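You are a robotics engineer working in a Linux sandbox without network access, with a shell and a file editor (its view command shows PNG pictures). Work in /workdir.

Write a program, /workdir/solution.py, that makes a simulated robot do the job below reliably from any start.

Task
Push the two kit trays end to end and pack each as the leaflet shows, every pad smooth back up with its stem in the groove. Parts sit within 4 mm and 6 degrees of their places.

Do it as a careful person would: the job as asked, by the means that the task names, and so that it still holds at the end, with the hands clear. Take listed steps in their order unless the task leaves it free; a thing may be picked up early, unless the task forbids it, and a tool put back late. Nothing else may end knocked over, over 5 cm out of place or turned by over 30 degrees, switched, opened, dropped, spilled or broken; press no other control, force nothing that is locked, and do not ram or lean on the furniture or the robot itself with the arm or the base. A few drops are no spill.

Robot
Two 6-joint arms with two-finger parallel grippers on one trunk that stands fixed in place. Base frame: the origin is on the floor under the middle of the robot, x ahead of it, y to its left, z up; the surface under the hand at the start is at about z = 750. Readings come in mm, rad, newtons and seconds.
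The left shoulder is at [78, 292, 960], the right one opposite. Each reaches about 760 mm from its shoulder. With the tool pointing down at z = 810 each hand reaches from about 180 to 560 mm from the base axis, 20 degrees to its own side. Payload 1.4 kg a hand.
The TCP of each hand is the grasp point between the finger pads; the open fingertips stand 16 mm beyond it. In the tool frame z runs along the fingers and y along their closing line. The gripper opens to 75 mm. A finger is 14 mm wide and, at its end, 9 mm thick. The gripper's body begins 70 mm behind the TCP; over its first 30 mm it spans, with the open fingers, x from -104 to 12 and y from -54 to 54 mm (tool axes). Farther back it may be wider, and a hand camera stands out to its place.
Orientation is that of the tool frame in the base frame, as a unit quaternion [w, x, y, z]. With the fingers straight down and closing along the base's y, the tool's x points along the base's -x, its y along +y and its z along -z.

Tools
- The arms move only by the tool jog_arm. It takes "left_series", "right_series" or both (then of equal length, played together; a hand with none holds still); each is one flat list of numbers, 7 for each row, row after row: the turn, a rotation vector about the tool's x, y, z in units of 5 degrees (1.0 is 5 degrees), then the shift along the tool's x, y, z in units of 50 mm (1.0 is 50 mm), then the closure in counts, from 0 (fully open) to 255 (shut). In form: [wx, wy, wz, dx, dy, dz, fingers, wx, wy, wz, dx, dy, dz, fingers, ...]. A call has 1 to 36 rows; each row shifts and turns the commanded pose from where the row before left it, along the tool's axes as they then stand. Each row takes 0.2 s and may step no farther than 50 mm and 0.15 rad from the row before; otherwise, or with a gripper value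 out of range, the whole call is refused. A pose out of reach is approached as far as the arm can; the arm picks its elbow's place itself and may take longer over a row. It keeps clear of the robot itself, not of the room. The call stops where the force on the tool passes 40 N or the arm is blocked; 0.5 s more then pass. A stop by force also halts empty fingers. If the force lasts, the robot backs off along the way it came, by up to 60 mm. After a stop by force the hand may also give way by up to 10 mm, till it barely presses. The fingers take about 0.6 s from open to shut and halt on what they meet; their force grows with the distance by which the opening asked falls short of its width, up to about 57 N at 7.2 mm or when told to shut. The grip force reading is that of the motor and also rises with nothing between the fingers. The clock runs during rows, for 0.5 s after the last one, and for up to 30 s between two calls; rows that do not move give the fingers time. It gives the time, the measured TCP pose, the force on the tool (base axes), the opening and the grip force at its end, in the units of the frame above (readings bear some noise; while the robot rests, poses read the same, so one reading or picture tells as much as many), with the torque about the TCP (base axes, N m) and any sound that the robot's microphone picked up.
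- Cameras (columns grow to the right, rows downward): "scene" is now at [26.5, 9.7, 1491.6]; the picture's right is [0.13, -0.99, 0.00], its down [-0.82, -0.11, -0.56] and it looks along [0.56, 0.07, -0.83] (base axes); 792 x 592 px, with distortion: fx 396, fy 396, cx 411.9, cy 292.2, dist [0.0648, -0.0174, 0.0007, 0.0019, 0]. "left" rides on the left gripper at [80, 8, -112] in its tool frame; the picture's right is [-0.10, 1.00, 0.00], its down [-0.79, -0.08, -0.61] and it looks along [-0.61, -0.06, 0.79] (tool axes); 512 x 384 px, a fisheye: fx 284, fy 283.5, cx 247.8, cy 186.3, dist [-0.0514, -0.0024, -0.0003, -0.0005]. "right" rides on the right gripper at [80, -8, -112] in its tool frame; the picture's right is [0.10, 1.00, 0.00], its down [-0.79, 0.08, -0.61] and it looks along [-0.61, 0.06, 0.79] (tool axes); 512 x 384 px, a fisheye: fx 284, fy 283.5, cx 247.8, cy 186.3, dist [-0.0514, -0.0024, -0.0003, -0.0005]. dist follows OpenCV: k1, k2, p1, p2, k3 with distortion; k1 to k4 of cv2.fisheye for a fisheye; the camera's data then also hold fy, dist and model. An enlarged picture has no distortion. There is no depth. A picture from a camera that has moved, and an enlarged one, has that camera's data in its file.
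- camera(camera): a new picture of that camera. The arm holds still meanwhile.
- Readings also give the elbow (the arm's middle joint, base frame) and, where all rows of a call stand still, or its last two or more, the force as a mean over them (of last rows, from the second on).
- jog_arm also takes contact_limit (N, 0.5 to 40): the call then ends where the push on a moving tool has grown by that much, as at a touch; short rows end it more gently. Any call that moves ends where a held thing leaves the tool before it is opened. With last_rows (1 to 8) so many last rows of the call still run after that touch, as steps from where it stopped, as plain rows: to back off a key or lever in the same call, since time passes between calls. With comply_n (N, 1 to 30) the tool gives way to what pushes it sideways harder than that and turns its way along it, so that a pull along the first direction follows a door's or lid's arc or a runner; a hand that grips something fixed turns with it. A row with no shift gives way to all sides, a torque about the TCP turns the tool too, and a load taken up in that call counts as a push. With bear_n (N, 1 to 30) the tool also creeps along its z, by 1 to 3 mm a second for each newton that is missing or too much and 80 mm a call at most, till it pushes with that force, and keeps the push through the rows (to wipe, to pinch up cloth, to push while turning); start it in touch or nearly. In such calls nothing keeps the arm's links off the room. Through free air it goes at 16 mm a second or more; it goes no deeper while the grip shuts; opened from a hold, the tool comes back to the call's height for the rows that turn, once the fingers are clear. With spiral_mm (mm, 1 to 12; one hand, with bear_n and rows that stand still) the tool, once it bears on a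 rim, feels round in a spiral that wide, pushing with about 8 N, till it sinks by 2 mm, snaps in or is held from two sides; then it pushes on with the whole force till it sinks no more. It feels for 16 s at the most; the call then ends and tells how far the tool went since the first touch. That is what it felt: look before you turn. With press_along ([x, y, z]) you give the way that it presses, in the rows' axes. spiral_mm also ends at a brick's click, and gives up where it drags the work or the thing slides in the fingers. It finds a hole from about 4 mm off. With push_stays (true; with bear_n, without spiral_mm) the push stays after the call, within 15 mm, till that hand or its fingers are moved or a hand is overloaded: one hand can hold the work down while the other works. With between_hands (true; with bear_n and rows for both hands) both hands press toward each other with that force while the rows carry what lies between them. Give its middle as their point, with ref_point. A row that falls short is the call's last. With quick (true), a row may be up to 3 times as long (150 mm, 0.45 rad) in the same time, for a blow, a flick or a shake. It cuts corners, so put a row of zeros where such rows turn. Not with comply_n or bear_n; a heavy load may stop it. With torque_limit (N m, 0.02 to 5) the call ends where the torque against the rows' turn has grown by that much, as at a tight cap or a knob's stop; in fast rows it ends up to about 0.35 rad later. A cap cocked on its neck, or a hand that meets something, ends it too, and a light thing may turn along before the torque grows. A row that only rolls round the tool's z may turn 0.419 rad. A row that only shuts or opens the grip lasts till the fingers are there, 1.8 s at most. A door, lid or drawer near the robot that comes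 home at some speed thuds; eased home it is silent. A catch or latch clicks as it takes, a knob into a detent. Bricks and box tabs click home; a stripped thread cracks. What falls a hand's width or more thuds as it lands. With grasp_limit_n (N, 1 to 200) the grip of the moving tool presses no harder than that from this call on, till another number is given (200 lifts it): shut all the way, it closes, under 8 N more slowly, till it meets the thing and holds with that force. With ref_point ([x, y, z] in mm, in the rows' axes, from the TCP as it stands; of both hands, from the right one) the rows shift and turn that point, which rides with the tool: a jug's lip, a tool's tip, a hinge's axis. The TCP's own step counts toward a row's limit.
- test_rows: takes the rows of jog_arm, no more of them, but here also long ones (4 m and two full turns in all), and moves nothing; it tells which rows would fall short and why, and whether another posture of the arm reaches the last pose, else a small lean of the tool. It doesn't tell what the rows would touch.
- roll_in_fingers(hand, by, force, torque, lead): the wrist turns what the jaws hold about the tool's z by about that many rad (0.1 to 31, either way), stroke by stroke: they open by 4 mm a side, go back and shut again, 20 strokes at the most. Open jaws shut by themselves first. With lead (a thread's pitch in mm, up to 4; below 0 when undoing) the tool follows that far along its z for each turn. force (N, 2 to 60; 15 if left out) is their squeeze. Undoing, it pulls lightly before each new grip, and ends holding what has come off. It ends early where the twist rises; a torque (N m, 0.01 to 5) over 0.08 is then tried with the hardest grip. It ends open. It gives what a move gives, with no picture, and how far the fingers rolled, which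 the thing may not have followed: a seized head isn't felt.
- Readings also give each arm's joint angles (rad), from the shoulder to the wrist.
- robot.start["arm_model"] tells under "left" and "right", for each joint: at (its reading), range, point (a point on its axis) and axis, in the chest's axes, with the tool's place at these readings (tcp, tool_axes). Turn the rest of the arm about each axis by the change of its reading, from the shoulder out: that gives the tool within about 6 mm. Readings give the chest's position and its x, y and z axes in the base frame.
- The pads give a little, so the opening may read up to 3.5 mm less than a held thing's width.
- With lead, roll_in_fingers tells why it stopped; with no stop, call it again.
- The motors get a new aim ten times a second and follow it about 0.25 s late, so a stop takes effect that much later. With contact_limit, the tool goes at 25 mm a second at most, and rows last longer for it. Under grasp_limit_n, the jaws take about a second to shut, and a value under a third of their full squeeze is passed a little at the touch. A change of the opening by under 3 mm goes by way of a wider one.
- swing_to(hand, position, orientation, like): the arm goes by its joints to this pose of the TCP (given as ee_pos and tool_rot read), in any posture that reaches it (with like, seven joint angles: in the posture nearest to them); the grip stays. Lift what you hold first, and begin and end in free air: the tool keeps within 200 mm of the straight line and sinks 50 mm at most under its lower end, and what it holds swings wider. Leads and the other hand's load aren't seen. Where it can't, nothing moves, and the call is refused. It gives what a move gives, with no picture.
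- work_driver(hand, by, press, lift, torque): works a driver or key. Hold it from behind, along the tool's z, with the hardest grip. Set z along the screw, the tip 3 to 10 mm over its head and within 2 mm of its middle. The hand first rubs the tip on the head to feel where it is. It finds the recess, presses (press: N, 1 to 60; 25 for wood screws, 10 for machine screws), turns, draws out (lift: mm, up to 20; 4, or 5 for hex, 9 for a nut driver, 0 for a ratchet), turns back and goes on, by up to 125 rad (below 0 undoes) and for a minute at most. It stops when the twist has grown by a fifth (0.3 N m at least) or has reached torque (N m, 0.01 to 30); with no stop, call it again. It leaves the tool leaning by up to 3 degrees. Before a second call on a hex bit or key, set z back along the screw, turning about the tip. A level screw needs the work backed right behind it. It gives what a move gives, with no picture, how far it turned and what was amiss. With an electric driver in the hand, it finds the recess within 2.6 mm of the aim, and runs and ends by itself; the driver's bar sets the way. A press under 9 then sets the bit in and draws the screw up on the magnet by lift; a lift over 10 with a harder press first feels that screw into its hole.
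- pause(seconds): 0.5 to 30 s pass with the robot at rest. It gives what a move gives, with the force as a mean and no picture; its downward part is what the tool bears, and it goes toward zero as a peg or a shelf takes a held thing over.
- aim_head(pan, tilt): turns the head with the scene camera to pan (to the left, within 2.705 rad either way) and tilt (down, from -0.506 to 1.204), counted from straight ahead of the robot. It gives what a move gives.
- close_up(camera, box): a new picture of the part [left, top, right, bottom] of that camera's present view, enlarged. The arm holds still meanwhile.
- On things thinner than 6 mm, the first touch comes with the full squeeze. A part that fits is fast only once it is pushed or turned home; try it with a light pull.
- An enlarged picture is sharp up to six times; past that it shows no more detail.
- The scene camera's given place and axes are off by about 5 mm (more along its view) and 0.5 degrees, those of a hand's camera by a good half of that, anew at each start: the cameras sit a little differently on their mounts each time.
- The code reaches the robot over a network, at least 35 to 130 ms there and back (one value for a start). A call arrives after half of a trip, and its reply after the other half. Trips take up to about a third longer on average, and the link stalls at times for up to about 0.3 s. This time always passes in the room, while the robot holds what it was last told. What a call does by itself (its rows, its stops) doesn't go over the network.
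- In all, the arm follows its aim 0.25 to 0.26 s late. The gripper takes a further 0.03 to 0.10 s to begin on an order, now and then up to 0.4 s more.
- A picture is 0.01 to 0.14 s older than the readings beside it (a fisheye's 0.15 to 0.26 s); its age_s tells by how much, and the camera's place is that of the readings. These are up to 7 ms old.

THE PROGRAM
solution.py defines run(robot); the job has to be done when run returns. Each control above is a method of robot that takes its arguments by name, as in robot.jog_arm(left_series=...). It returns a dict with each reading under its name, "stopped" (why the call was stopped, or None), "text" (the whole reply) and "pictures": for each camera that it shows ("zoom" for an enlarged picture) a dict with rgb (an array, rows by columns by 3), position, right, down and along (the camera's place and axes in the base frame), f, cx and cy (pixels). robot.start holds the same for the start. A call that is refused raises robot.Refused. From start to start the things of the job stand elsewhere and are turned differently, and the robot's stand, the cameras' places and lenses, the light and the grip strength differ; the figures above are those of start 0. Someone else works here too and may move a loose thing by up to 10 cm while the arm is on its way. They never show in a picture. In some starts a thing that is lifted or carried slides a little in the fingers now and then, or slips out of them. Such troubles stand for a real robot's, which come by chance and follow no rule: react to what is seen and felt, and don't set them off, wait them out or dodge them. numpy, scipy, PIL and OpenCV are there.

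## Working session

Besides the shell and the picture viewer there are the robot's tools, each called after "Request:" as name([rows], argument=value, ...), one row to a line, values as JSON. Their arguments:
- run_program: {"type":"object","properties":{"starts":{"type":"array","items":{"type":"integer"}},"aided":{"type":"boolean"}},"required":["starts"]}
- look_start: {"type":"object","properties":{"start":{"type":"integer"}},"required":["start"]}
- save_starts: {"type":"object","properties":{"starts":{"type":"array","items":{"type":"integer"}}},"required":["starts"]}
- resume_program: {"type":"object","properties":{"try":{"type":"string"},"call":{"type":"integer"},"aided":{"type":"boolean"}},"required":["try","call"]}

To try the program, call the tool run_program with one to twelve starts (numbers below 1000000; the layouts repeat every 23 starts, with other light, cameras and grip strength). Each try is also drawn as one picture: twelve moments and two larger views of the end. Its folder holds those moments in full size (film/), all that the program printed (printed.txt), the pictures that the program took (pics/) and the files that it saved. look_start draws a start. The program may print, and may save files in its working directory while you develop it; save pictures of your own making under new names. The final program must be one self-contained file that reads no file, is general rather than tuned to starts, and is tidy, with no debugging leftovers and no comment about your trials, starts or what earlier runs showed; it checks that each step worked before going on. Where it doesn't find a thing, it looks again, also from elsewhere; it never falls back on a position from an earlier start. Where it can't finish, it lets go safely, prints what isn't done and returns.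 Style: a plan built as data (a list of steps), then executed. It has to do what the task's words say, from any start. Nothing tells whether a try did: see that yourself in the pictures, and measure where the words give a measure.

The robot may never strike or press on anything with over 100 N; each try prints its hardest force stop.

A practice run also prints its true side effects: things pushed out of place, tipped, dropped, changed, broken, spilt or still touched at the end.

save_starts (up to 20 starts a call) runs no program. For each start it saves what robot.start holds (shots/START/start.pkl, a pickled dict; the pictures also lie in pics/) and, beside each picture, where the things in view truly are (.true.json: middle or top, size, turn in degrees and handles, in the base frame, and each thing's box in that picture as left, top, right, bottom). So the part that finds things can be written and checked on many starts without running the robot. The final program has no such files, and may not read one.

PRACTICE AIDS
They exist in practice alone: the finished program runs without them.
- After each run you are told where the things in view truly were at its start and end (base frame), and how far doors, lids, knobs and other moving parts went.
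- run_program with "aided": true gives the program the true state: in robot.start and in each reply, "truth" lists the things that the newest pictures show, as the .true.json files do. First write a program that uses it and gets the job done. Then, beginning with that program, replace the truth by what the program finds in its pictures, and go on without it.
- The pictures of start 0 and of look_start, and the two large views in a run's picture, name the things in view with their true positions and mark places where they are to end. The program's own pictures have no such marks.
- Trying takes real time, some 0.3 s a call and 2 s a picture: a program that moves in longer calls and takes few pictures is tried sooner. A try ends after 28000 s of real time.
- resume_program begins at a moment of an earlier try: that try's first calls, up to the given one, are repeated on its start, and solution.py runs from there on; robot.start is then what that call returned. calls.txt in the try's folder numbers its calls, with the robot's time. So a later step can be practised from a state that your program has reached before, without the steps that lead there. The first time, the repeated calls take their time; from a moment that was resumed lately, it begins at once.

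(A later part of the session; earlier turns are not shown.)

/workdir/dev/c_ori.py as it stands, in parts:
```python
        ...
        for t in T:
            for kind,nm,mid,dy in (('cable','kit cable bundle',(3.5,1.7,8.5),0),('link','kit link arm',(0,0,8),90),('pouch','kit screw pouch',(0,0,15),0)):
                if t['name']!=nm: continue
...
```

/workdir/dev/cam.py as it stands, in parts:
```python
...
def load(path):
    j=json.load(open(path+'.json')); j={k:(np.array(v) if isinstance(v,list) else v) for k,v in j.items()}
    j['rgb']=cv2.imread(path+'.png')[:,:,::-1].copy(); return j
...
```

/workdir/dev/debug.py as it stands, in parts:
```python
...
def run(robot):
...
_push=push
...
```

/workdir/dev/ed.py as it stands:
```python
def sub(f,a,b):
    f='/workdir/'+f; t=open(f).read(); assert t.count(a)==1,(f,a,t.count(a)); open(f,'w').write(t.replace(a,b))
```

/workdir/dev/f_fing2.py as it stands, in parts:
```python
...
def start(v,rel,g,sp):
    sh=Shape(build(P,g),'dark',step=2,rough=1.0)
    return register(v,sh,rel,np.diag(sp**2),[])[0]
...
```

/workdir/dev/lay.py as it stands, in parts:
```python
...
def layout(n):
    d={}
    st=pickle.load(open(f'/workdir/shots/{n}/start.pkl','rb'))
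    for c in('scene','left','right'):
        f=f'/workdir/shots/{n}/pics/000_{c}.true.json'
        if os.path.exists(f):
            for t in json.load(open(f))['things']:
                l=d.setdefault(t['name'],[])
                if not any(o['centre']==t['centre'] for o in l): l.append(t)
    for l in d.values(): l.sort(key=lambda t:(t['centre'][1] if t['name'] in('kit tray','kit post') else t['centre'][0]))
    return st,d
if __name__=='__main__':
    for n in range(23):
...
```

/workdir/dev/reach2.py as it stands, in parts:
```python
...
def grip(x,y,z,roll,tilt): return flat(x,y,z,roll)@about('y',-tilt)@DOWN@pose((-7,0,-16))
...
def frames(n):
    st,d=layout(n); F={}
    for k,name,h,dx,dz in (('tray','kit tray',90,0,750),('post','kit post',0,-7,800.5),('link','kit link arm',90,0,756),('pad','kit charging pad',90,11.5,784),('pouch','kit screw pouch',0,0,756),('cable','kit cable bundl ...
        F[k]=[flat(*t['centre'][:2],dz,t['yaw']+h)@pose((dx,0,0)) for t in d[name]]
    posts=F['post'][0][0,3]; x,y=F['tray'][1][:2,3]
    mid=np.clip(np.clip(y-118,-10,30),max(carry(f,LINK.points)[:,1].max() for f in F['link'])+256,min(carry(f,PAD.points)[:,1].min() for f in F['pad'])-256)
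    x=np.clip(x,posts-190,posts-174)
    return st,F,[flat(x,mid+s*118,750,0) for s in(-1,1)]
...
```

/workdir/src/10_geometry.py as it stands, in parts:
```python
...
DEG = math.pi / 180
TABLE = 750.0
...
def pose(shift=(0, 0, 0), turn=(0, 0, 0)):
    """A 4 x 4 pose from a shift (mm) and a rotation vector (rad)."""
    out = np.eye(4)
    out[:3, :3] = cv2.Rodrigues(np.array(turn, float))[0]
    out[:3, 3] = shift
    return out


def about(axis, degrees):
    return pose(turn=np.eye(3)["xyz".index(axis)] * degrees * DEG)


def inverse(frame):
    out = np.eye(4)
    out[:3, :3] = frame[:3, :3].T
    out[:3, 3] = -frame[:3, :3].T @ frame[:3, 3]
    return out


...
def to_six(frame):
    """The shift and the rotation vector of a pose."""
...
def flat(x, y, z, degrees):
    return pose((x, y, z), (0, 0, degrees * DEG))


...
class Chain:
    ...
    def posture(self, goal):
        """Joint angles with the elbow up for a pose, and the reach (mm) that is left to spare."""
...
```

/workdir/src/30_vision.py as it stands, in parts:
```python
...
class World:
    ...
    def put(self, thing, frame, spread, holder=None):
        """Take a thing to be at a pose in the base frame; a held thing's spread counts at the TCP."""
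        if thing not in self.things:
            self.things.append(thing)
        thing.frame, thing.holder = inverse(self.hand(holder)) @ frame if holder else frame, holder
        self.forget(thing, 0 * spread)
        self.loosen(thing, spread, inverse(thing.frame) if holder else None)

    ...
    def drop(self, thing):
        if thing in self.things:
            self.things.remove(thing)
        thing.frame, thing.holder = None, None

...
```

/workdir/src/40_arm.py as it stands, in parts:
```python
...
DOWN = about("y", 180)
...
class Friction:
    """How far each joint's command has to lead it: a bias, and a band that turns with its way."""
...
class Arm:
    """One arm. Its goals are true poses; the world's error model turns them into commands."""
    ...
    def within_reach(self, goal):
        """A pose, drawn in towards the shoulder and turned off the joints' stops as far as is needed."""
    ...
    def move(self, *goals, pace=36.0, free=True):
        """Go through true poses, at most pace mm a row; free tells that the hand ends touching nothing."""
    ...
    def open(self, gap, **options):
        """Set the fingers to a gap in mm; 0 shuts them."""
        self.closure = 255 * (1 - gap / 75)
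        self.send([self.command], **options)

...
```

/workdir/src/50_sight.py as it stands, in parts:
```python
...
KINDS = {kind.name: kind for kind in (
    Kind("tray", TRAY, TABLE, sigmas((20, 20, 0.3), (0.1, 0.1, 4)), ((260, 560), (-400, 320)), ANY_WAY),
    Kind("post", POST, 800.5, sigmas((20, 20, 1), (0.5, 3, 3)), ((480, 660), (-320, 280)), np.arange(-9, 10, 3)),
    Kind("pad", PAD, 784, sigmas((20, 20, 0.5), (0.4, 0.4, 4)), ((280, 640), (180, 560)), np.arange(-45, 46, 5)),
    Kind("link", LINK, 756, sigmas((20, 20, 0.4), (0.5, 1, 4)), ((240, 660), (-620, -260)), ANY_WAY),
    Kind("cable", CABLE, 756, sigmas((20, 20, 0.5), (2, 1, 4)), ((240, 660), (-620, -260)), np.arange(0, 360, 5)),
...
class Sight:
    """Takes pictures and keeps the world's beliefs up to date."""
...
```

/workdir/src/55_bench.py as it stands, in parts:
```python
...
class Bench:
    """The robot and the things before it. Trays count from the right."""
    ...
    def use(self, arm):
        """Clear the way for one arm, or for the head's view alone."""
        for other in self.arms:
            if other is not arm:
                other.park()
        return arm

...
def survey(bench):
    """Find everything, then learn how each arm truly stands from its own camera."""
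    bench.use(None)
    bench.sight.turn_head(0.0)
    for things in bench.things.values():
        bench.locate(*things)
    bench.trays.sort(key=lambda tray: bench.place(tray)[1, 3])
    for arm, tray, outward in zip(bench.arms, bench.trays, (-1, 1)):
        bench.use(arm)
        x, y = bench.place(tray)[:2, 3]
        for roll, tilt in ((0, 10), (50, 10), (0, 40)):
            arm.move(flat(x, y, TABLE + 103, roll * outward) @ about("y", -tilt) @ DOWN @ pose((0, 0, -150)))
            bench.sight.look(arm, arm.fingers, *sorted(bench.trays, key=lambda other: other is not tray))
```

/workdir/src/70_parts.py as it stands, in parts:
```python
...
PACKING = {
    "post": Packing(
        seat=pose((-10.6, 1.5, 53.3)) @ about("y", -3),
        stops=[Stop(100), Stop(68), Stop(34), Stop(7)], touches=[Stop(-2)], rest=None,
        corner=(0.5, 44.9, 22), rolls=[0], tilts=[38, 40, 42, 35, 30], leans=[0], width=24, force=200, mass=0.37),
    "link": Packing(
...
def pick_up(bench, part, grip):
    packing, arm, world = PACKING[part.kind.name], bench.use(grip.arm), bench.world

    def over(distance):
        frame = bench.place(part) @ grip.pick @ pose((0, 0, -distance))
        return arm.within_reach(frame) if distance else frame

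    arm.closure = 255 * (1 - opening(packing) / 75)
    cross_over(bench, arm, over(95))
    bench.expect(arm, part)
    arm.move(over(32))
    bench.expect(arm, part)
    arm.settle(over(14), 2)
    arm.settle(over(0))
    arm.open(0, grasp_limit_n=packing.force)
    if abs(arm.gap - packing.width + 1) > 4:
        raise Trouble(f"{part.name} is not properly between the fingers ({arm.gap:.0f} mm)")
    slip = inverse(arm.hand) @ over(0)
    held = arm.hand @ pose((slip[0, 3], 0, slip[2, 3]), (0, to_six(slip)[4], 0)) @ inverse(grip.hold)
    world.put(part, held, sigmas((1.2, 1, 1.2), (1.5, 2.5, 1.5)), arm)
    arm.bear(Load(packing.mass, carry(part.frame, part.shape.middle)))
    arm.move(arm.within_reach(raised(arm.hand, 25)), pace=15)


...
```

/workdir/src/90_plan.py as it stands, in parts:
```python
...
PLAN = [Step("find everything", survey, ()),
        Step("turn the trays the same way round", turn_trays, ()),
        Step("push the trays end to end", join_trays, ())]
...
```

View /workdir/v/a.png

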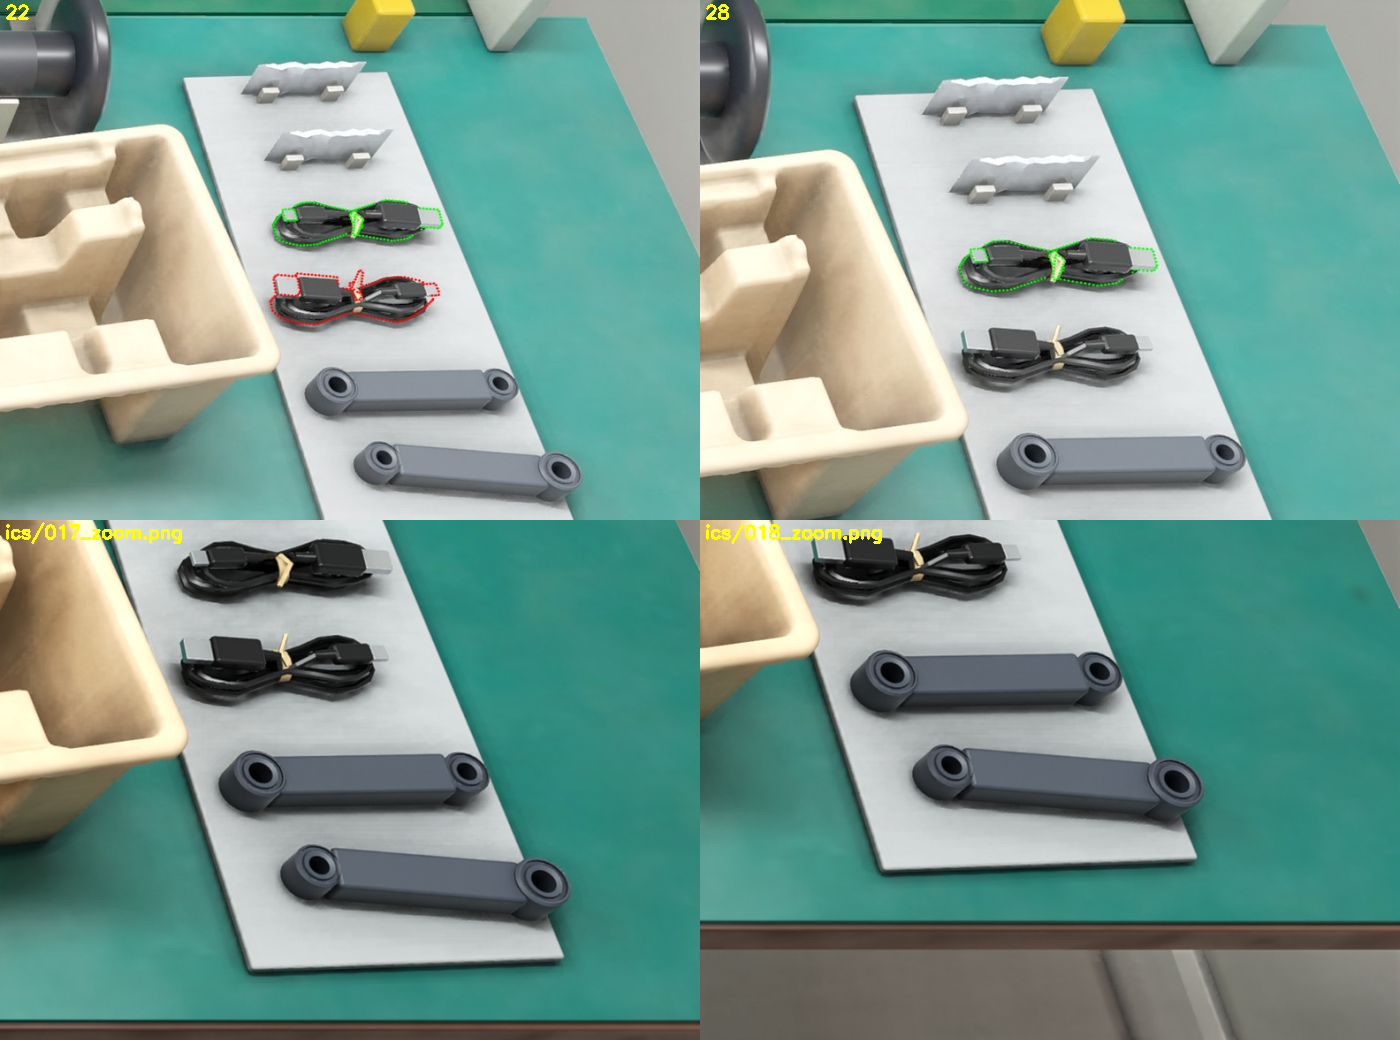

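```bash
cd /workdir
cat dev/lay.py; cat > dev/mock.py <<'E'
"""kinematic mock: perfect vision, ideal joints"""
from S import *
import sys,traceback
G=globals()
def things_of(n):
    out=[]
    for f in glob.glob(f'/workdir/shots/{n}/pics/*.true.json'):
        for t in json.load(open(f))['things']:
            if not any(u['name']==t['name'] and u['centre']==t['centre'] for u in out): out.append(t)
    return out
MID={'tray':(0,0,51),'post':(7.5,0,1),'link':(0,0,8),'pad':(-11,0,4),'pouch':(0,0,15),'cable':(3.5,1.7,8.5)}
NAME={'tray':'kit tray','post':'kit post','link':'kit link arm','pad':'kit charging pad','pouch':'kit screw pouch','cable':'kit cable bundle'}
def frame(kind,t):
    h=t['yaw']+(90 if kind in('tray','link','pad') else 0)
    f=flat(*t['centre'],h)@pose(-np.array(MID[kind],float)); f[2,3]=KINDS[kind].height; return f
class Robot:
    class Refused(Exception): pass
    def __init__(s,n): s.start=pickle.load(open(f'/workdir/shots/{n}/start.pkl','rb')); s.T=things_of(n); s.rows=0; s.calls=0; s.low=[]
    def aim_head(s,**k): pass
    def camera(s,camera): return s.start
LOG=[]
def send(self,commands,**o):
    r=self.robot; r.rows+=len(commands)+1; r.calls+=1
    for c in commands:
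        sp=self.chain.posture(c)[1]
        if sp<-3: LOG.append(f'path short {self.side} {sp:.0f} at {c[:3,3].round()}'); break
    self.command=self.reading=commands[-1]; self.angles=self.chain.posture(self.reading)[0]
    self.gap=75*(1-self.closure/255)
    if 'grasp_limit_n' in o: self.gap=WIDTH[0]-.5
    elif self.closure>254 and any(t.holder is self and t.kind for t in self.world.things): self.gap=WIDTH[0]-.5
WIDTH=[0]
Arm.send=send; Arm.droop=lambda s,r:np.zeros(6); Friction.lead=lambda s,w:np.zeros(6); Friction.learn=lambda *a:None; Friction.way=lambda s,l:np.zeros(6)
Sight.look=lambda s,arm,*things:[True]*len(things)
def find(s,things,*a,**k):
    kind=things[0].kind
    for th,t in zip(things,[t for t in s.robot.T if t['name']==NAME[kind.name]]): s.world.put(th,frame(kind.name,t),kind.spread)
    return [t for t in things if t.frame is None]
Sight.find=find
_pick=pick_up; _push=push
def pick_up(bench,part,grip,*a):
    WIDTH[0]=PACKING[part.kind.name].width
    LOG.append(f'{part.kind.name}:{grip.arm.side[0]}{grip.room:.0f}/{-to_six(grip.hold@inverse(DOWN)@about("z",0))[4]/DEG:.0f}'); return _pick(bench,part,grip,*a)
def push(*a):
    LOG.append('p'); return _push(*a)
def one(n,hook=None):
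    LOG.clear(); r=Robot(n); b=Bench(r)
    for i,st in enumerate(PLAN):
        if hook: hook(b,i)
        try: st.action(b,*st.arguments)
        except Trouble as e:
            tb=traceback.extract_tb(sys.exc_info()[2]); LOG.append(f'\n   FAIL {st.what}: {e} @'+'>'.join(f'{f.name}:{f.lineno}' for f in tb[1:-1])+'\n')
            if i<3: break
            for t in b.world.things[:]:
                if t.holder and t.kind: b.world.drop(t); b.packed[t]=b.trays[0]
            b.use(None)
    print(n,'calls',r.calls,'rows',r.rows,' '.join(LOG),flush=True); return b
if __name__=='__main__':
    for n in (map(int,sys.argv[1:]) if sys.argv[1:] else range(23)): one(n)
E
cd dev && python - <<'E'
from ed import sub
sub('src/55_bench.py','''            arm.move(flat(x, y, TABLE + 103, roll * outward) @ about("y", -tilt) @ DOWN @ pose((0, 0, -150)))
''','''            over = flat(x, y, TABLE + 103, roll * outward) @ about("y", -tilt) @ DOWN @ pose((0, 0, -150))
            arm.move(arm.within_reach(over))
''')
E
time (python mock.py $(seq 0 11) > /tmp/m1 2>&1 & python mock.py $(seq 12 22) > /tmp/m2 2>&1; wait); cat /tmp/m1 /tmp/m2 | cut -c1-330
```

```text
from S import *
def layout(n):
    d={}
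    st=pickle.load(open(f'/workdir/shots/{n}/start.pkl','rb'))
    for c in('scene','left','right'):
        f=f'/workdir/shots/{n}/pics/000_{c}.true.json'
        if os.path.exists(f):
            for t in json.load(open(f))['things']:
                l=d.setdefault(t['name'],[])
                if not any(o['centre']==t['centre'] for o in l): l.append(t)
    for l in d.values(): l.sort(key=lambda t:(t['centre'][1] if t['name'] in('kit tray','kit post') else t['centre'][0]))
    return st,d
if __name__=='__main__':
    for n in range(23):
        st,d=layout(n); f=lambda k:' '.join(f"({t['centre'][0]:.0f},{t['centre'][1]:.0f},{(t['yaw']+90+180)%360-180:.0f})" for t in d.get(k,[]))
        print(n,'post',[t['centre'][:2] for t in d['kit post']],'tray',f('kit tray'),'board',f('small parts board'),'rest',f('pad rest'),'leaf',d['leaflet'][0]['centre'] if 'leaflet' in d else '',st['chest position'])
    c=Chain(st,'right'); print(c.points,c.axes,c.range,c.rest,c.tool)
0 calls 112 rows 1080 
   FAIL pack a post into the left tray: post 1 is not properly between the fingers (-0 mm) @pack:179>fetch:172
 
   FAIL pack a post into the right tray: post 1 is not properly between the fingers (-0 mm) @pack:179>fetch:172
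 
   FAIL pack a link into the left tray: link 2 is not properly between the fingers (-0 mm) @pack:179>fetch:172
 
   FAIL pack a link into the right tray: link 2 is not properly between the fingers (-0 mm) @pack:179>fetch:172
 
   FAIL pack a pad into the left tray: pad 1 is not properly between the fingers (-0 mm) @pack:179>fetch:172
 
   FAIL pack a pad into the right tray: pad 1 is not properly between the fingers (-0 mm) @pack:179>fetch:172
 
   FAIL pack a pouch into the left tray: pouch 1 is not properly between the fingers (-0 mm) @pack:179>fetch:172
 
   FAIL pack a pouch into the right tray: pouch 1 is not properly between the fingers (-0 mm) @pack:179>fetch:172
 
   FAIL pack a cable into the left tray: cable 1 is not properly between the fingers (-0 mm) @pack:179>fetch:168
 
   FAIL pack a cable into the right tray: cable 1 is not properly between the fingers (-0 mm) @pack:179>fetch:172

1 calls 95 rows 993 
   FAIL pack a post into the left tray: post 1 is not properly between the fingers (-0 mm) @pack:179>fetch:172
 
   FAIL pack a post into the right tray: post 2 is not properly between the fingers (-0 mm) @pack:179>fetch:172
 
   FAIL pack a link into the left tray: link 2 is not properly between the fingers (-0 mm) @pack:179>fetch:172
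 
   FAIL pack a link into the right tray: link 2 is not properly between the fingers (-0 mm) @pack:179>fetch:172
 
   FAIL pack a pad into the left tray: pad 1 is not properly between the fingers (-0 mm) @pack:179>fetch:172
 
   FAIL pack a pad into the right tray: pad 1 is not properly between the fingers (-0 mm) @pack:179>fetch:172
 
   FAIL pack a pouch into the left tray: pouch 1 is not properly between the fingers (-0 mm) @pack:179>fetch:172
 
   FAIL pack a pouch into the right tray: pouch 1 is not properly between the fingers (-0 mm) @pack:179>fetch:172
 
   FAIL pack a cable into the left tray: cable 1 is not properly between the fingers (-0 mm) @pack:179>fetch:168
 
   FAIL pack a cable into the right tray: cable 1 is not properly between the fingers (-0 mm) @pack:179>fetch:172

2 calls 106 rows 934 
   FAIL pack a post into the left tray: post 1 is not properly between the fingers (-0 mm) @pack:179>fetch:172
 
   FAIL pack a post into the right tray: post 2 is not properly between the fingers (-0 mm) @pack:179>fetch:172
 
   FAIL pack a link into the left tray: link 2 is not properly between the fingers (-0 mm) @pack:179>fetch:168
 
   FAIL pack a link into the right tray: link 2 is not properly between the fingers (-0 mm) @pack:179>fetch:172
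 
   FAIL pack a pad into the left tray: pad 2 is not properly between the fingers (-0 mm) @pack:179>fetch:172
 
   FAIL pack a pad into the right tray: pad 2 is not properly between the fingers (-0 mm) @pack:179>fetch:172
 
   FAIL pack a pouch into the left tray: pouch 1 is not properly between the fingers (-0 mm) @pack:179>fetch:172
 
   FAIL pack a pouch into the right tray: pouch 1 is not properly between the fingers (-0 mm) @pack:179>fetch:172
 
   FAIL pack a cable into the left tray: cable 1 is not properly between the fingers (-0 mm) @pack:179>fetch:168
 
   FAIL pack a cable into the right tray: cable 1 is not properly between the fingers (-0 mm) @pack:179>fetch:172

3 calls 122 rows 1153 path short left -6 at [441.  83. 915.] 
   FAIL pack a post into the left tray: post 1 is not properly between the fingers (-0 mm) @pack:179>fetch:172
 
   FAIL pack a post into the right tray: post 2 is not properly between the fingers (-0 mm) @pack:179>fetch:172
 
   FAIL pack a link into the left tray: link 2 is not properly between the fingers (-0 mm) @pack:179>fetch:168
 
   FAIL pack a link into the right tray: link 2 is not properly between the fingers (-0 mm) @pack:179>fetch:172
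 
   FAIL pack a pad into the left tray: pad 1 is not properly between the fingers (-0 mm) @pack:179>fetch:172
 
   FAIL pack a pad into the right tray: pad 1 is not properly between the fingers (-0 mm) @pack:179>fetch:172
 
   FAIL pack a pouch into the left tray: pouch 1 is not properly between the fingers (-0 mm) @pack:179>fetch:172
 path short right -6 at [ 593. -439.  936.] 
   FAIL pack a pouch into the right tray: pouch 1 is not properly between the fingers (-0 mm) @pack:179>fetch:172
 
   FAIL pack a cable into the left tray: cable 2 is not properly between the fingers (-0 mm) @pack:179>fetch:168
 
   FAIL pack a cable into the right tray: cable 1 is not properly between the fingers (-0 mm) @pack:179>fetch:172

4 calls 121 rows 1260 
   FAIL pack a post into the left tray: post 1 is not properly between the fingers (-0 mm) @pack:179>fetch:172
 
   FAIL pack a post into the right tray: post 2 is not properly between the fingers (-0 mm) @pack:179>fetch:172
 
   FAIL pack a link into the left tray: link 2 is not properly between the fingers (-0 mm) @pack:179>fetch:168
 
   FAIL pack a link into the right tray: link 2 is not properly between the fingers (-0 mm) @pack:179>fetch:172
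 
   FAIL pack a pad into the left tray: pad 1 is not properly between the fingers (-0 mm) @pack:179>fetch:172
 
   FAIL pack a pad into the right tray: pad 1 is not properly between the fingers (-0 mm) @pack:179>fetch:172
 
   FAIL pack a pouch into the left tray: pouch 1 is not properly between the fingers (-0 mm) @pack:179>fetch:172
 
   FAIL pack a pouch into the right tray: pouch 1 is not properly between the fingers (-0 mm) @pack:179>fetch:172
 
   FAIL pack a cable into the left tray: cable 1 is not properly between the fingers (-0 mm) @pack:179>fetch:168
 
   FAIL pack a cable into the right tray: cable 1 is not properly between the fingers (-0 mm) @pack:179>fetch:172

5 calls 102 rows 969 
   FAIL pack a post into the left tray: post 1 is not properly between the fingers (-0 mm) @pack:179>fetch:172
 
   FAIL pack a post into the right tray: post 2 is not properly between the fingers (-0 mm) @pack:179>fetch:172
 
   FAIL pack a link into the left tray: link 2 is not properly between the fingers (-0 mm) @pack:179>fetch:172
 
   FAIL pack a link into the right tray: link 2 is not properly between the fingers (-0 mm) @pack:179>fetch:172
 
   FAIL pack a pad into the left tray: pad 1 is not properly between the fingers (-0 mm) @pack:179>fetch:172
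 
   FAIL pack a pad into the right tray: pad 2 is not properly between the fingers (-0 mm) @pack:179>fetch:172
 
   FAIL pack a pouch into the left tray: pouch 1 is not properly between the fingers (-0 mm) @pack:179>fetch:172
 
   FAIL pack a pouch into the right tray: pouch 1 is not properly between the fingers (-0 mm) @pack:179>fetch:172
 
   FAIL pack a cable into the left tray: cable 1 is not properly between the fingers (-0 mm) @pack:179>fetch:168
 
   FAIL pack a cable into the right tray: cable 1 is not properly between the fingers (-0 mm) @pack:179>fetch:172

6 calls 112 rows 1082 
   FAIL pack a post into the left tray: post 1 is not properly between the fingers (-0 mm) @pack:179>fetch:172
 
   FAIL pack a post into the right tray: post 2 is not properly between the fingers (-0 mm) @pack:179>fetch:172
 
   FAIL pack a link into the left tray: link 1 is not properly between the fingers (-0 mm) @pack:179>fetch:172
 
   FAIL pack a link into the right tray: link 2 is not properly between the fingers (-0 mm) @pack:179>fetch:172
 
   FAIL pack a pad into the left tray: pad 1 is not properly between the fingers (-0 mm) @pack:179>fetch:172
 
   FAIL pack a pad into the right tray: pad 1 is not properly between the fingers (-0 mm) @pack:179>fetch:172
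 
   FAIL pack a pouch into the left tray: pouch 1 is not properly between the fingers (-0 mm) @pack:179>fetch:172
 
   FAIL pack a pouch into the right tray: pouch 1 is not properly between the fingers (-0 mm) @pack:179>fetch:172
 
   FAIL pack a cable into the left tray: cable 1 is not properly between the fingers (-0 mm) @pack:179>fetch:168
 
   FAIL pack a cable into the right tray: cable 1 is not properly between the fingers (-0 mm) @pack:179>fetch:172

7 calls 101 rows 962 
   FAIL pack a post into the left tray: post 1 is not properly between the fingers (-0 mm) @pack:179>fetch:172
 
   FAIL pack a post into the right tray: post 2 is not properly between the fingers (-0 mm) @pack:179>fetch:172
 
   FAIL pack a link into the left tray: link 2 is not properly between the fingers (-0 mm) @pack:179>fetch:168
 
   FAIL pack a link into the right tray: link 2 is not properly between the fingers (-0 mm) @pack:179>fetch:172
 
   FAIL pack a pad into the left tray: pad 1 is not properly between the fingers (-0 mm) @pack:179>fetch:172
 
   FAIL pack a pad into the right tray: pad 2 is not properly between the fingers (-0 mm) @pack:179>fetch:172
 
   FAIL pack a pouch into the left tray: pouch 1 is not properly between the fingers (-0 mm) @pack:179>fetch:172
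 
   FAIL pack a pouch into the right tray: pouch 1 is not properly between the fingers (-0 mm) @pack:179>fetch:172
 
   FAIL pack a cable into the left tray: cable 1 is not properly between the fingers (-0 mm) @pack:179>fetch:168
 
   FAIL pack a cable into the right tray: cable 1 is not properly between the fingers (-0 mm) @pack:179>fetch:172

8 calls 127 rows 1269 
   FAIL pack a post into the left tray: post 1 is not properly between the fingers (-0 mm) @pack:179>fetch:172
 
   FAIL pack a post into the right tray: post 2 is not properly between the fingers (-0 mm) @pack:179>fetch:172
 
   FAIL pack a link into the left tray: link 2 is not properly between the fingers (-0 mm) @pack:179>fetch:172
 
   FAIL pack a link into the right tray: link 2 is not properly between the fingers (-0 mm) @pack:179>fetch:172
 
   FAIL pack a pad into the left tray: pad 1 is not properly between the fingers (-0 mm) @pack:179>fetch:172
 
   FAIL pack a pad into the right tray: pad 1 is not properly between the fingers (-0 mm) @pack:179>fetch:172
 
   FAIL pack a pouch into the left tray: pouch 1 is not properly between the fingers (-0 mm) @pack:179>fetch:172
 
   FAIL pack a pouch into the right tray: pouch 1 is not properly between the fingers (-0 mm) @pack:179>fetch:172
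 
   FAIL pack a cable into the left tray: cable 1 is not properly between the fingers (-0 mm) @pack:179>fetch:168
 
   FAIL pack a cable into the right tray: cable 1 is not properly between the fingers (-0 mm) @pack:179>fetch:172

9 calls 106 rows 1038 
   FAIL pack a post into the left tray: post 1 is not properly between the fingers (-0 mm) @pack:179>fetch:172
 
   FAIL pack a post into the right tray: post 2 is not properly between the fingers (-0 mm) @pack:179>fetch:172
 
   FAIL pack a link into the left tray: link 2 is not properly between the fingers (-0 mm) @pack:179>fetch:172
 
   FAIL pack a link into the right tray: link 2 is not properly between the fingers (-0 mm) @pack:179>fetch:172
 
   FAIL pack a pad into the left tray: pad 1 is not properly between the fingers (-0 mm) @pack:179>fetch:172
 
   FAIL pack a pad into the right tray: pad 1 is not properly between the fingers (-0 mm) @pack:179>fetch:172
 
   FAIL pack a pouch into the left tray: pouch 1 is not properly between the fingers (-0 mm) @pack:179>fetch:172
 
   FAIL pack a pouch into the right tray: pouch 1 is not properly between the fingers (-0 mm) @pack:179>fetch:172
 
   FAIL pack a cable into the left tray: cable 1 is not properly between the fingers (-0 mm) @pack:179>fetch:168
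 
   FAIL pack a cable into the right tray: cable 1 is not properly between the fingers (-0 mm) @pack:179>fetch:172

10 calls 101 rows 1077 
   FAIL pack a post into the left tray: post 1 is not properly between the fingers (-0 mm) @pack:179>fetch:172
 
   FAIL pack a post into the right tray: post 2 is not properly between the fingers (-0 mm) @pack:179>fetch:172
 
   FAIL pack a link into the left tray: link 2 is not properly between the fingers (-0 mm) @pack:179>fetch:172
 
   FAIL pack a link into the right tray: link 2 is not properly between the fingers (-0 mm) @pack:179>fetch:172
 
   FAIL pack a pad into the left tray: pad 2 is not properly between the fingers (-0 mm) @pack:179>fetch:172
 
   FAIL pack a pad into the right tray: pad 2 is not properly between the fingers (-0 mm) @pack:179>fetch:172
 
   FAIL pack a pouch into the left tray: pouch 1 is not properly between the fingers (-0 mm) @pack:179>fetch:172
 
   FAIL pack a pouch into the right tray: pouch 1 is not properly between the fingers (-0 mm) @pack:179>fetch:172
 
   FAIL pack a cable into the left tray: cable 1 is not properly between the fingers (-0 mm) @pack:179>fetch:168
 
   FAIL pack a cable into the right tray: cable 1 is not properly between the fingers (-0 mm) @pack:179>fetch:172

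11 calls 101 rows 965 
   FAIL pack a post into the left tray: post 1 is not properly between the fingers (-0 mm) @pack:179>fetch:172
 
   FAIL pack a post into the right tray: post 2 is not properly between the fingers (-0 mm) @pack:179>fetch:172
 
   FAIL pack a link into the left tray: link 2 is not properly between the fingers (-0 mm) @pack:179>fetch:172
 
   FAIL pack a link into the right tray: link 2 is not properly between the fingers (-0 mm) @pack:179>fetch:172
 
   FAIL pack a pad into the left tray: pad 1 is not properly between the fingers (-0 mm) @pack:179>fetch:172
 
   FAIL pack a pad into the right tray: pad 1 is not properly between the fingers (-0 mm) @pack:179>fetch:172
 
   FAIL pack a pouch into the left tray: pouch 1 is not properly between the fingers (-0 mm) @pack:179>fetch:172
 
   FAIL pack a pouch into the right tray: pouch 1 is not properly between the fingers (-0 mm) @pack:179>fetch:172
 
   FAIL pack a cable into the left tray: cable 1 is not properly between the fingers (-0 mm) @pack:179>fetch:168
 
   FAIL pack a cable into the right tray: cable 1 is not properly between the fingers (-0 mm) @pack:179>fetch:172

12 calls 95 rows 916 
   FAIL pack a post into the left tray: post 1 is not properly between the fingers (-0 mm) @pack:179>fetch:172
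 
   FAIL pack a post into the right tray: post 2 is not properly between the fingers (-0 mm) @pack:179>fetch:172
 
   FAIL pack a link into the left tray: link 2 is not properly between the fingers (-0 mm) @pack:179>fetch:168
 
   FAIL pack a link into the right tray: link 2 is not properly between the fingers (-0 mm) @pack:179>fetch:172
 
   FAIL pack a pad into the left tray: pad 1 is not properly between the fingers (-0 mm) @pack:179>fetch:172
 
   FAIL pack a pad into the right tray: pad 1 is not properly between the fingers (-0 mm) @pack:179>fetch:172
 
   FAIL pack a pouch into the left tray: pouch 1 is not properly between the fingers (-0 mm) @pack:179>fetch:172
 
   FAIL pack a pouch into the right tray: pouch 1 is not properly between the fingers (-0 mm) @pack:179>fetch:172
 
   FAIL pack a cable into the left tray: cable 2 is not properly between the fingers (-0 mm) @pack:179>fetch:168
 
   FAIL pack a cable into the right tray: cable 1 is not properly between the fingers (-0 mm) @pack:179>fetch:172

13 calls 107 rows 940 
   FAIL pack a post into the left tray: post 1 is not properly between the fingers (-0 mm) @pack:179>fetch:172
 
   FAIL pack a post into the right tray: post 2 is not properly between the fingers (-0 mm) @pack:179>fetch:172
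 
   FAIL pack a link into the left tray: link 2 is not properly between the fingers (-0 mm) @pack:179>fetch:168
 
   FAIL pack a link into the right tray: link 2 is not properly between the fingers (-0 mm) @pack:179>fetch:172
 
   FAIL pack a pad into the left tray: pad 1 is not properly between the fingers (-0 mm) @pack:179>fetch:172
 
   FAIL pack a pad into the right tray: pad 1 is not properly between the fingers (-0 mm) @pack:179>fetch:172
 
   FAIL pack a pouch into the left tray: pouch 1 is not properly between the fingers (-0 mm) @pack:179>fetch:172
 path short right -6 at [ 569. -497.  947.] 
   FAIL pack a pouch into the right tray: pouch 1 is not properly between the fingers (-0 mm) @pack:179>fetch:172
 path short right -13 at [ 574. -499.  948.] 
   FAIL pack a cable into the left tray: cable 2 is not properly between the fingers (-0 mm) @pack:179>fetch:168
 
   FAIL pack a cable into the right tray: cable 1 is not properly between the fingers (-0 mm) @pack:179>fetch:172

14 calls 122 rows 1252 
   FAIL pack a post into the left tray: post 1 is not properly between the fingers (-0 mm) @pack:179>fetch:172
 
   FAIL pack a post into the right tray: post 2 is not properly between the fingers (-0 mm) @pack:179>fetch:172
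 
   FAIL pack a link into the left tray: link 2 is not properly between the fingers (-0 mm) @pack:179>fetch:172
 
   FAIL pack a link into the right tray: link 2 is not properly between the fingers (-0 mm) @pack:179>fetch:172
 
   FAIL pack a pad into the left tray: pad 1 is not properly between the fingers (-0 mm) @pack:179>fetch:172
 
   FAIL pack a pad into the right tray: pad 1 is not properly between the fingers (-0 mm) @pack:179>fetch:172
 
   FAIL pack a pouch into the left tray: pouch 1 is not properly between the fingers (-0 mm) @pack:179>fetch:172
 
   FAIL pack a pouch into the right tray: pouch 1 is not properly between the fingers (-0 mm) @pack:179>fetch:172
 
   FAIL pack a cable into the left tray: cable 1 is not properly between the fingers (-0 mm) @pack:179>fetch:168
 
   FAIL pack a cable into the right tray: cable 1 is not properly between the fingers (-0 mm) @pack:179>fetch:172

15 calls 107 rows 1037 
   FAIL pack a post into the left tray: post 1 is not properly between the fingers (-0 mm) @pack:179>fetch:172
 
   FAIL pack a post into the right tray: post 2 is not properly between the fingers (-0 mm) @pack:179>fetch:172
 
   FAIL pack a link into the left tray: link 2 is not properly between the fingers (-0 mm) @pack:179>fetch:168
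 
   FAIL pack a link into the right tray: link 2 is not properly between the fingers (-0 mm) @pack:179>fetch:172
 
   FAIL pack a pad into the left tray: pad 1 is not properly between the fingers (-0 mm) @pack:179>fetch:172
 
   FAIL pack a pad into the right tray: pad 1 is not properly between the fingers (-0 mm) @pack:179>fetch:172
 
   FAIL pack a pouch into the left tray: pouch 1 is not properly between the fingers (-0 mm) @pack:179>fetch:172
 
   FAIL pack a pouch into the right tray: pouch 1 is not properly between the fingers (-0 mm) @pack:179>fetch:172
 
   FAIL pack a cable into the left tray: cable 2 is not properly between the fingers (-0 mm) @pack:179>fetch:168
 
   FAIL pack a cable into the right tray: cable 1 is not properly between the fingers (-0 mm) @pack:179>fetch:172

16 calls 101 rows 1048 
   FAIL pack a post into the left tray: post 1 is not properly between the fingers (-0 mm) @pack:179>fetch:172
 
   FAIL pack a post into the right tray: post 2 is not properly between the fingers (-0 mm) @pack:179>fetch:172
 
   FAIL pack a link into the left tray: link 2 is not properly between the fingers (-0 mm) @pack:179>fetch:172
 
   FAIL pack a link into the right tray: link 2 is not properly between the fingers (-0 mm) @pack:179>fetch:172
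 
   FAIL pack a pad into the left tray: pad 1 is not properly between the fingers (-0 mm) @pack:179>fetch:172
 
   FAIL pack a pad into the right tray: pad 1 is not properly between the fingers (-0 mm) @pack:179>fetch:172
 
   FAIL pack a pouch into the left tray: pouch 1 is not properly between the fingers (-0 mm) @pack:179>fetch:172
 
   FAIL pack a pouch into the right tray: pouch 1 is not properly between the fingers (-0 mm) @pack:179>fetch:172
 
   FAIL pack a cable into the left tray: cable 1 is not properly between the fingers (-0 mm) @pack:179>fetch:168
 
   FAIL pack a cable into the right tray: cable 2 is not properly between the fingers (-0 mm) @pack:179>fetch:172

17 calls 101 rows 1053 
   FAIL pack a post into the left tray: post 1 is not properly between the fingers (-0 mm) @pack:179>fetch:172
 
   FAIL pack a post into the right tray: post 2 is not properly between the fingers (-0 mm) @pack:179>fetch:172
 
   FAIL pack a link into the left tray: link 2 is not properly between the fingers (-0 mm) @pack:179>fetch:172
 
   FAIL pack a link into the right tray: link 2 is not properly between the fingers (-0 mm) @pack:179>fetch:172
 
   FAIL pack a pad into the left tray: pad 1 is not properly between the fingers (-0 mm) @pack:179>fetch:172
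 
   FAIL pack a pad into the right tray: pad 2 is not properly between the fingers (-0 mm) @pack:179>fetch:172
 
   FAIL pack a pouch into the left tray: pouch 1 is not properly between the fingers (-0 mm) @pack:179>fetch:172
 
   FAIL pack a pouch into the right tray: pouch 1 is not properly between the fingers (-0 mm) @pack:179>fetch:172
 
   FAIL pack a cable into the left tray: cable 1 is not properly between the fingers (-0 mm) @pack:179>fetch:168
 
   FAIL pack a cable into the right tray: cable 1 is not properly between the fingers (-0 mm) @pack:179>fetch:172

18 calls 128 rows 1283 path short right -4 at [443. -55. 915.] 
   FAIL pack a post into the left tray: post 1 is not properly between the fingers (-0 mm) @pack:179>fetch:172
 
   FAIL pack a post into the right tray: post 1 is not properly between the fingers (-0 mm) @pack:179>fetch:172
 
   FAIL pack a link into the left tray: link 2 is not properly between the fingers (-0 mm) @pack:179>fetch:172
 
   FAIL pack a link into the right tray: link 2 is not properly between the fingers (-0 mm) @pack:179>fetch:172
 
   FAIL pack a pad into the left tray: pad 1 is not properly between the fingers (-0 mm) @pack:179>fetch:172
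 
   FAIL pack a pad into the right tray: pad 1 is not properly between the fingers (-0 mm) @pack:179>fetch:172
 
   FAIL pack a pouch into the left tray: pouch 1 is not properly between the fingers (-0 mm) @pack:179>fetch:172
 
   FAIL pack a pouch into the right tray: pouch 1 is not properly between the fingers (-0 mm) @pack:179>fetch:172
 
   FAIL pack a cable into the left tray: cable 1 is not properly between the fingers (-0 mm) @pack:179>fetch:168
 
   FAIL pack a cable into the right tray: cable 2 is not properly between the fingers (-0 mm) @pack:179>fetch:172

19 calls 107 rows 1060 
   FAIL pack a post into the left tray: post 1 is not properly between the fingers (-0 mm) @pack:179>fetch:172
 
   FAIL pack a post into the right tray: post 2 is not properly between the fingers (-0 mm) @pack:179>fetch:172
 
   FAIL pack a link into the left tray: link 2 is not properly between the fingers (-0 mm) @pack:179>fetch:168
 
   FAIL pack a link into the right tray: link 2 is not properly between the fingers (-0 mm) @pack:179>fetch:172
 
   FAIL pack a pad into the left tray: pad 1 is not properly between the fingers (-0 mm) @pack:179>fetch:172
 
   FAIL pack a pad into the right tray: pad 1 is not properly between the fingers (-0 mm) @pack:179>fetch:172
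 
   FAIL pack a pouch into the left tray: pouch 1 is not properly between the fingers (-0 mm) @pack:179>fetch:172
 
   FAIL pack a pouch into the right tray: pouch 1 is not properly between the fingers (-0 mm) @pack:179>fetch:172
 
   FAIL pack a cable into the left tray: cable 1 is not properly between the fingers (-0 mm) @pack:179>fetch:168
 
   FAIL pack a cable into the right tray: cable 1 is not properly between the fingers (-0 mm) @pack:179>fetch:172

20 calls 96 rows 992 
   FAIL pack a post into the left tray: post 1 is not properly between the fingers (-0 mm) @pack:179>fetch:172
 
   FAIL pack a post into the right tray: post 2 is not properly between the fingers (-0 mm) @pack:179>fetch:172
 
   FAIL pack a link into the left tray: link 2 is not properly between the fingers (-0 mm) @pack:179>fetch:172
 
   FAIL pack a link into the right tray: link 2 is not properly between the fingers (-0 mm) @pack:179>fetch:172
 
   FAIL pack a pad into the left tray: pad 1 is not properly between the fingers (-0 mm) @pack:179>fetch:172
 
   FAIL pack a pad into the right tray: pad 1 is not properly between the fingers (-0 mm) @pack:179>fetch:172
 
   FAIL pack a pouch into the left tray: pouch 1 is not properly between the fingers (-0 mm) @pack:179>fetch:172
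 
   FAIL pack a pouch into the right tray: pouch 1 is not properly between the fingers (-0 mm) @pack:179>fetch:172
 
   FAIL pack a cable into the left tray: cable 1 is not properly between the fingers (-0 mm) @pack:179>fetch:168
 
   FAIL pack a cable into the right tray: cable 1 is not properly between the fingers (-0 mm) @pack:179>fetch:172

21 calls 128 rows 1286 
   FAIL pack a post into the left tray: post 1 is not properly between the fingers (-0 mm) @pack:179>fetch:172
 
   FAIL pack a post into the right tray: post 2 is not properly between the fingers (-0 mm) @pack:179>fetch:172
 
   FAIL pack a link into the left tray: link 1 is not properly between the fingers (-0 mm) @pack:179>fetch:172
 
   FAIL pack a link into the right tray: link 2 is not properly between the fingers (-0 mm) @pack:179>fetch:172
 
   FAIL pack a pad into the left tray: pad 1 is not properly between the fingers (-0 mm) @pack:179>fetch:172
 
   FAIL pack a pad into the right tray: pad 1 is not properly between the fingers (-0 mm) @pack:179>fetch:172
 
   FAIL pack a pouch into the left tray: pouch 1 is not properly between the fingers (-0 mm) @pack:179>fetch:172
 
   FAIL pack a pouch into the right tray: pouch 1 is not properly between the fingers (-0 mm) @pack:179>fetch:172
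 
   FAIL pack a cable into the left tray: cable 1 is not properly between the fingers (-0 mm) @pack:179>fetch:168
 
   FAIL pack a cable into the right tray: cable 1 is not properly between the fingers (-0 mm) @pack:179>fetch:172

22 calls 101 rows 982 
   FAIL pack a post into the left tray: post 1 is not properly between the fingers (-0 mm) @pack:179>fetch:172
 
   FAIL pack a post into the right tray: post 2 is not properly between the fingers (-0 mm) @pack:179>fetch:172
 
   FAIL pack a link into the left tray: link 2 is not properly between the fingers (-0 mm) @pack:179>fetch:168
 
   FAIL pack a link into the right tray: link 2 is not properly between the fingers (-0 mm) @pack:179>fetch:172
 
   FAIL pack a pad into the left tray: pad 1 is not properly between the fingers (-0 mm) @pack:179>fetch:172
 
   FAIL pack a pad into the right tray: pad 1 is not properly between the fingers (-0 mm) @pack:179>fetch:172
 
   FAIL pack a pouch into the left tray: pouch 1 is not properly between the fingers (-0 mm) @pack:179>fetch:172
 
   FAIL pack a pouch into the right tray: pouch 1 is not properly between the fingers (-0 mm) @pack:179>fetch:172
 
   FAIL pack a cable into the left tray: cable 1 is not properly between the fingers (-0 mm) @pack:179>fetch:168
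 
   FAIL pack a cable into the right tray: cable 1 is not properly between the fingers (-0 mm) @pack:179>fetch:172

real	4m29.115s
user	8m32.979s
sys	0m0.750s
```

```bash
cd /workdir/dev && python - <<'E'
from ed import sub
sub('dev/mock.py',"def one(n,hook=None):","import S; S.pick_up=pick_up; S.push=push\ndef one(n,hook=None):")
E
python -c "
import cProfile,pstats,mock
cProfile.run('mock.one(3)','/tmp/p'); pstats.Stats('/tmp/p').sort_stats('cumtime').print_stats(16)" | cut -c1-170 | grep -v '^$' | head -26
```

```text
3 calls 233 rows 1787 path short left -6 at [441.  83. 915.] p p p p p p post:l15/38 post:r17/38 link:r14/8 link:r13/24 link:r32/12 pad:l39/30 pad:l24/45 pouch:r20/25 pou
Mon Dec 21 11:30:29 2026    /tmp/p
         6068846 function calls (6049639 primitive calls) in 30.078 seconds
   Ordered by: cumulative time
   List reduced from 452 to 16 due to restriction <16>
   ncalls  tottime  percall  cumtime  percall filename:lineno(function)
        1    0.000    0.000   30.083   30.083 {built-in method builtins.exec}
        1    0.000    0.000   30.083   30.083 <string>:1(<module>)
        1    0.000    0.000   30.083   30.083 /workdir/dev/mock.py:46(one)
       10    0.000    0.000   25.542    2.554 /workdir/src/70_parts.py:176(pack)
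       10    0.001    0.000   21.628    2.163 /workdir/src/70_parts.py:156(fetch)
     3111    0.101    0.000   19.800    0.006 /workdir/src/40_arm.py:84(aim)
     2458    0.016    0.000   17.005    0.007 /workdir/src/40_arm.py:91(spare)
    48339    8.107    0.000   16.984    0.000 /workdir/src/10_geometry.py:119(links)
       23    0.032    0.001   16.471    0.716 /workdir/src/70_parts.py:59(choose_grip)
37475/20099    0.050    0.000   15.050    0.001 {built-in method builtins.min}
     9951    0.385    0.000   14.853    0.001 /workdir/src/30_vision.py:302(warp)
      209    0.075    0.000   10.612    0.051 /workdir/src/40_arm.py:154(move)
    16221    1.220    0.000    9.784    0.001 /workdir/src/10_geometry.py:151(posture)
     1764    0.017    0.000    9.596    0.005 /workdir/src/70_parts.py:66(<genexpr>)
   337962    2.205    0.000    9.242    0.000 /workdir/src/10_geometry.py:17(pose)
    20223    0.083    0.000    7.105    0.000 /workdir/src/10_geometry.py:130(forward)
```

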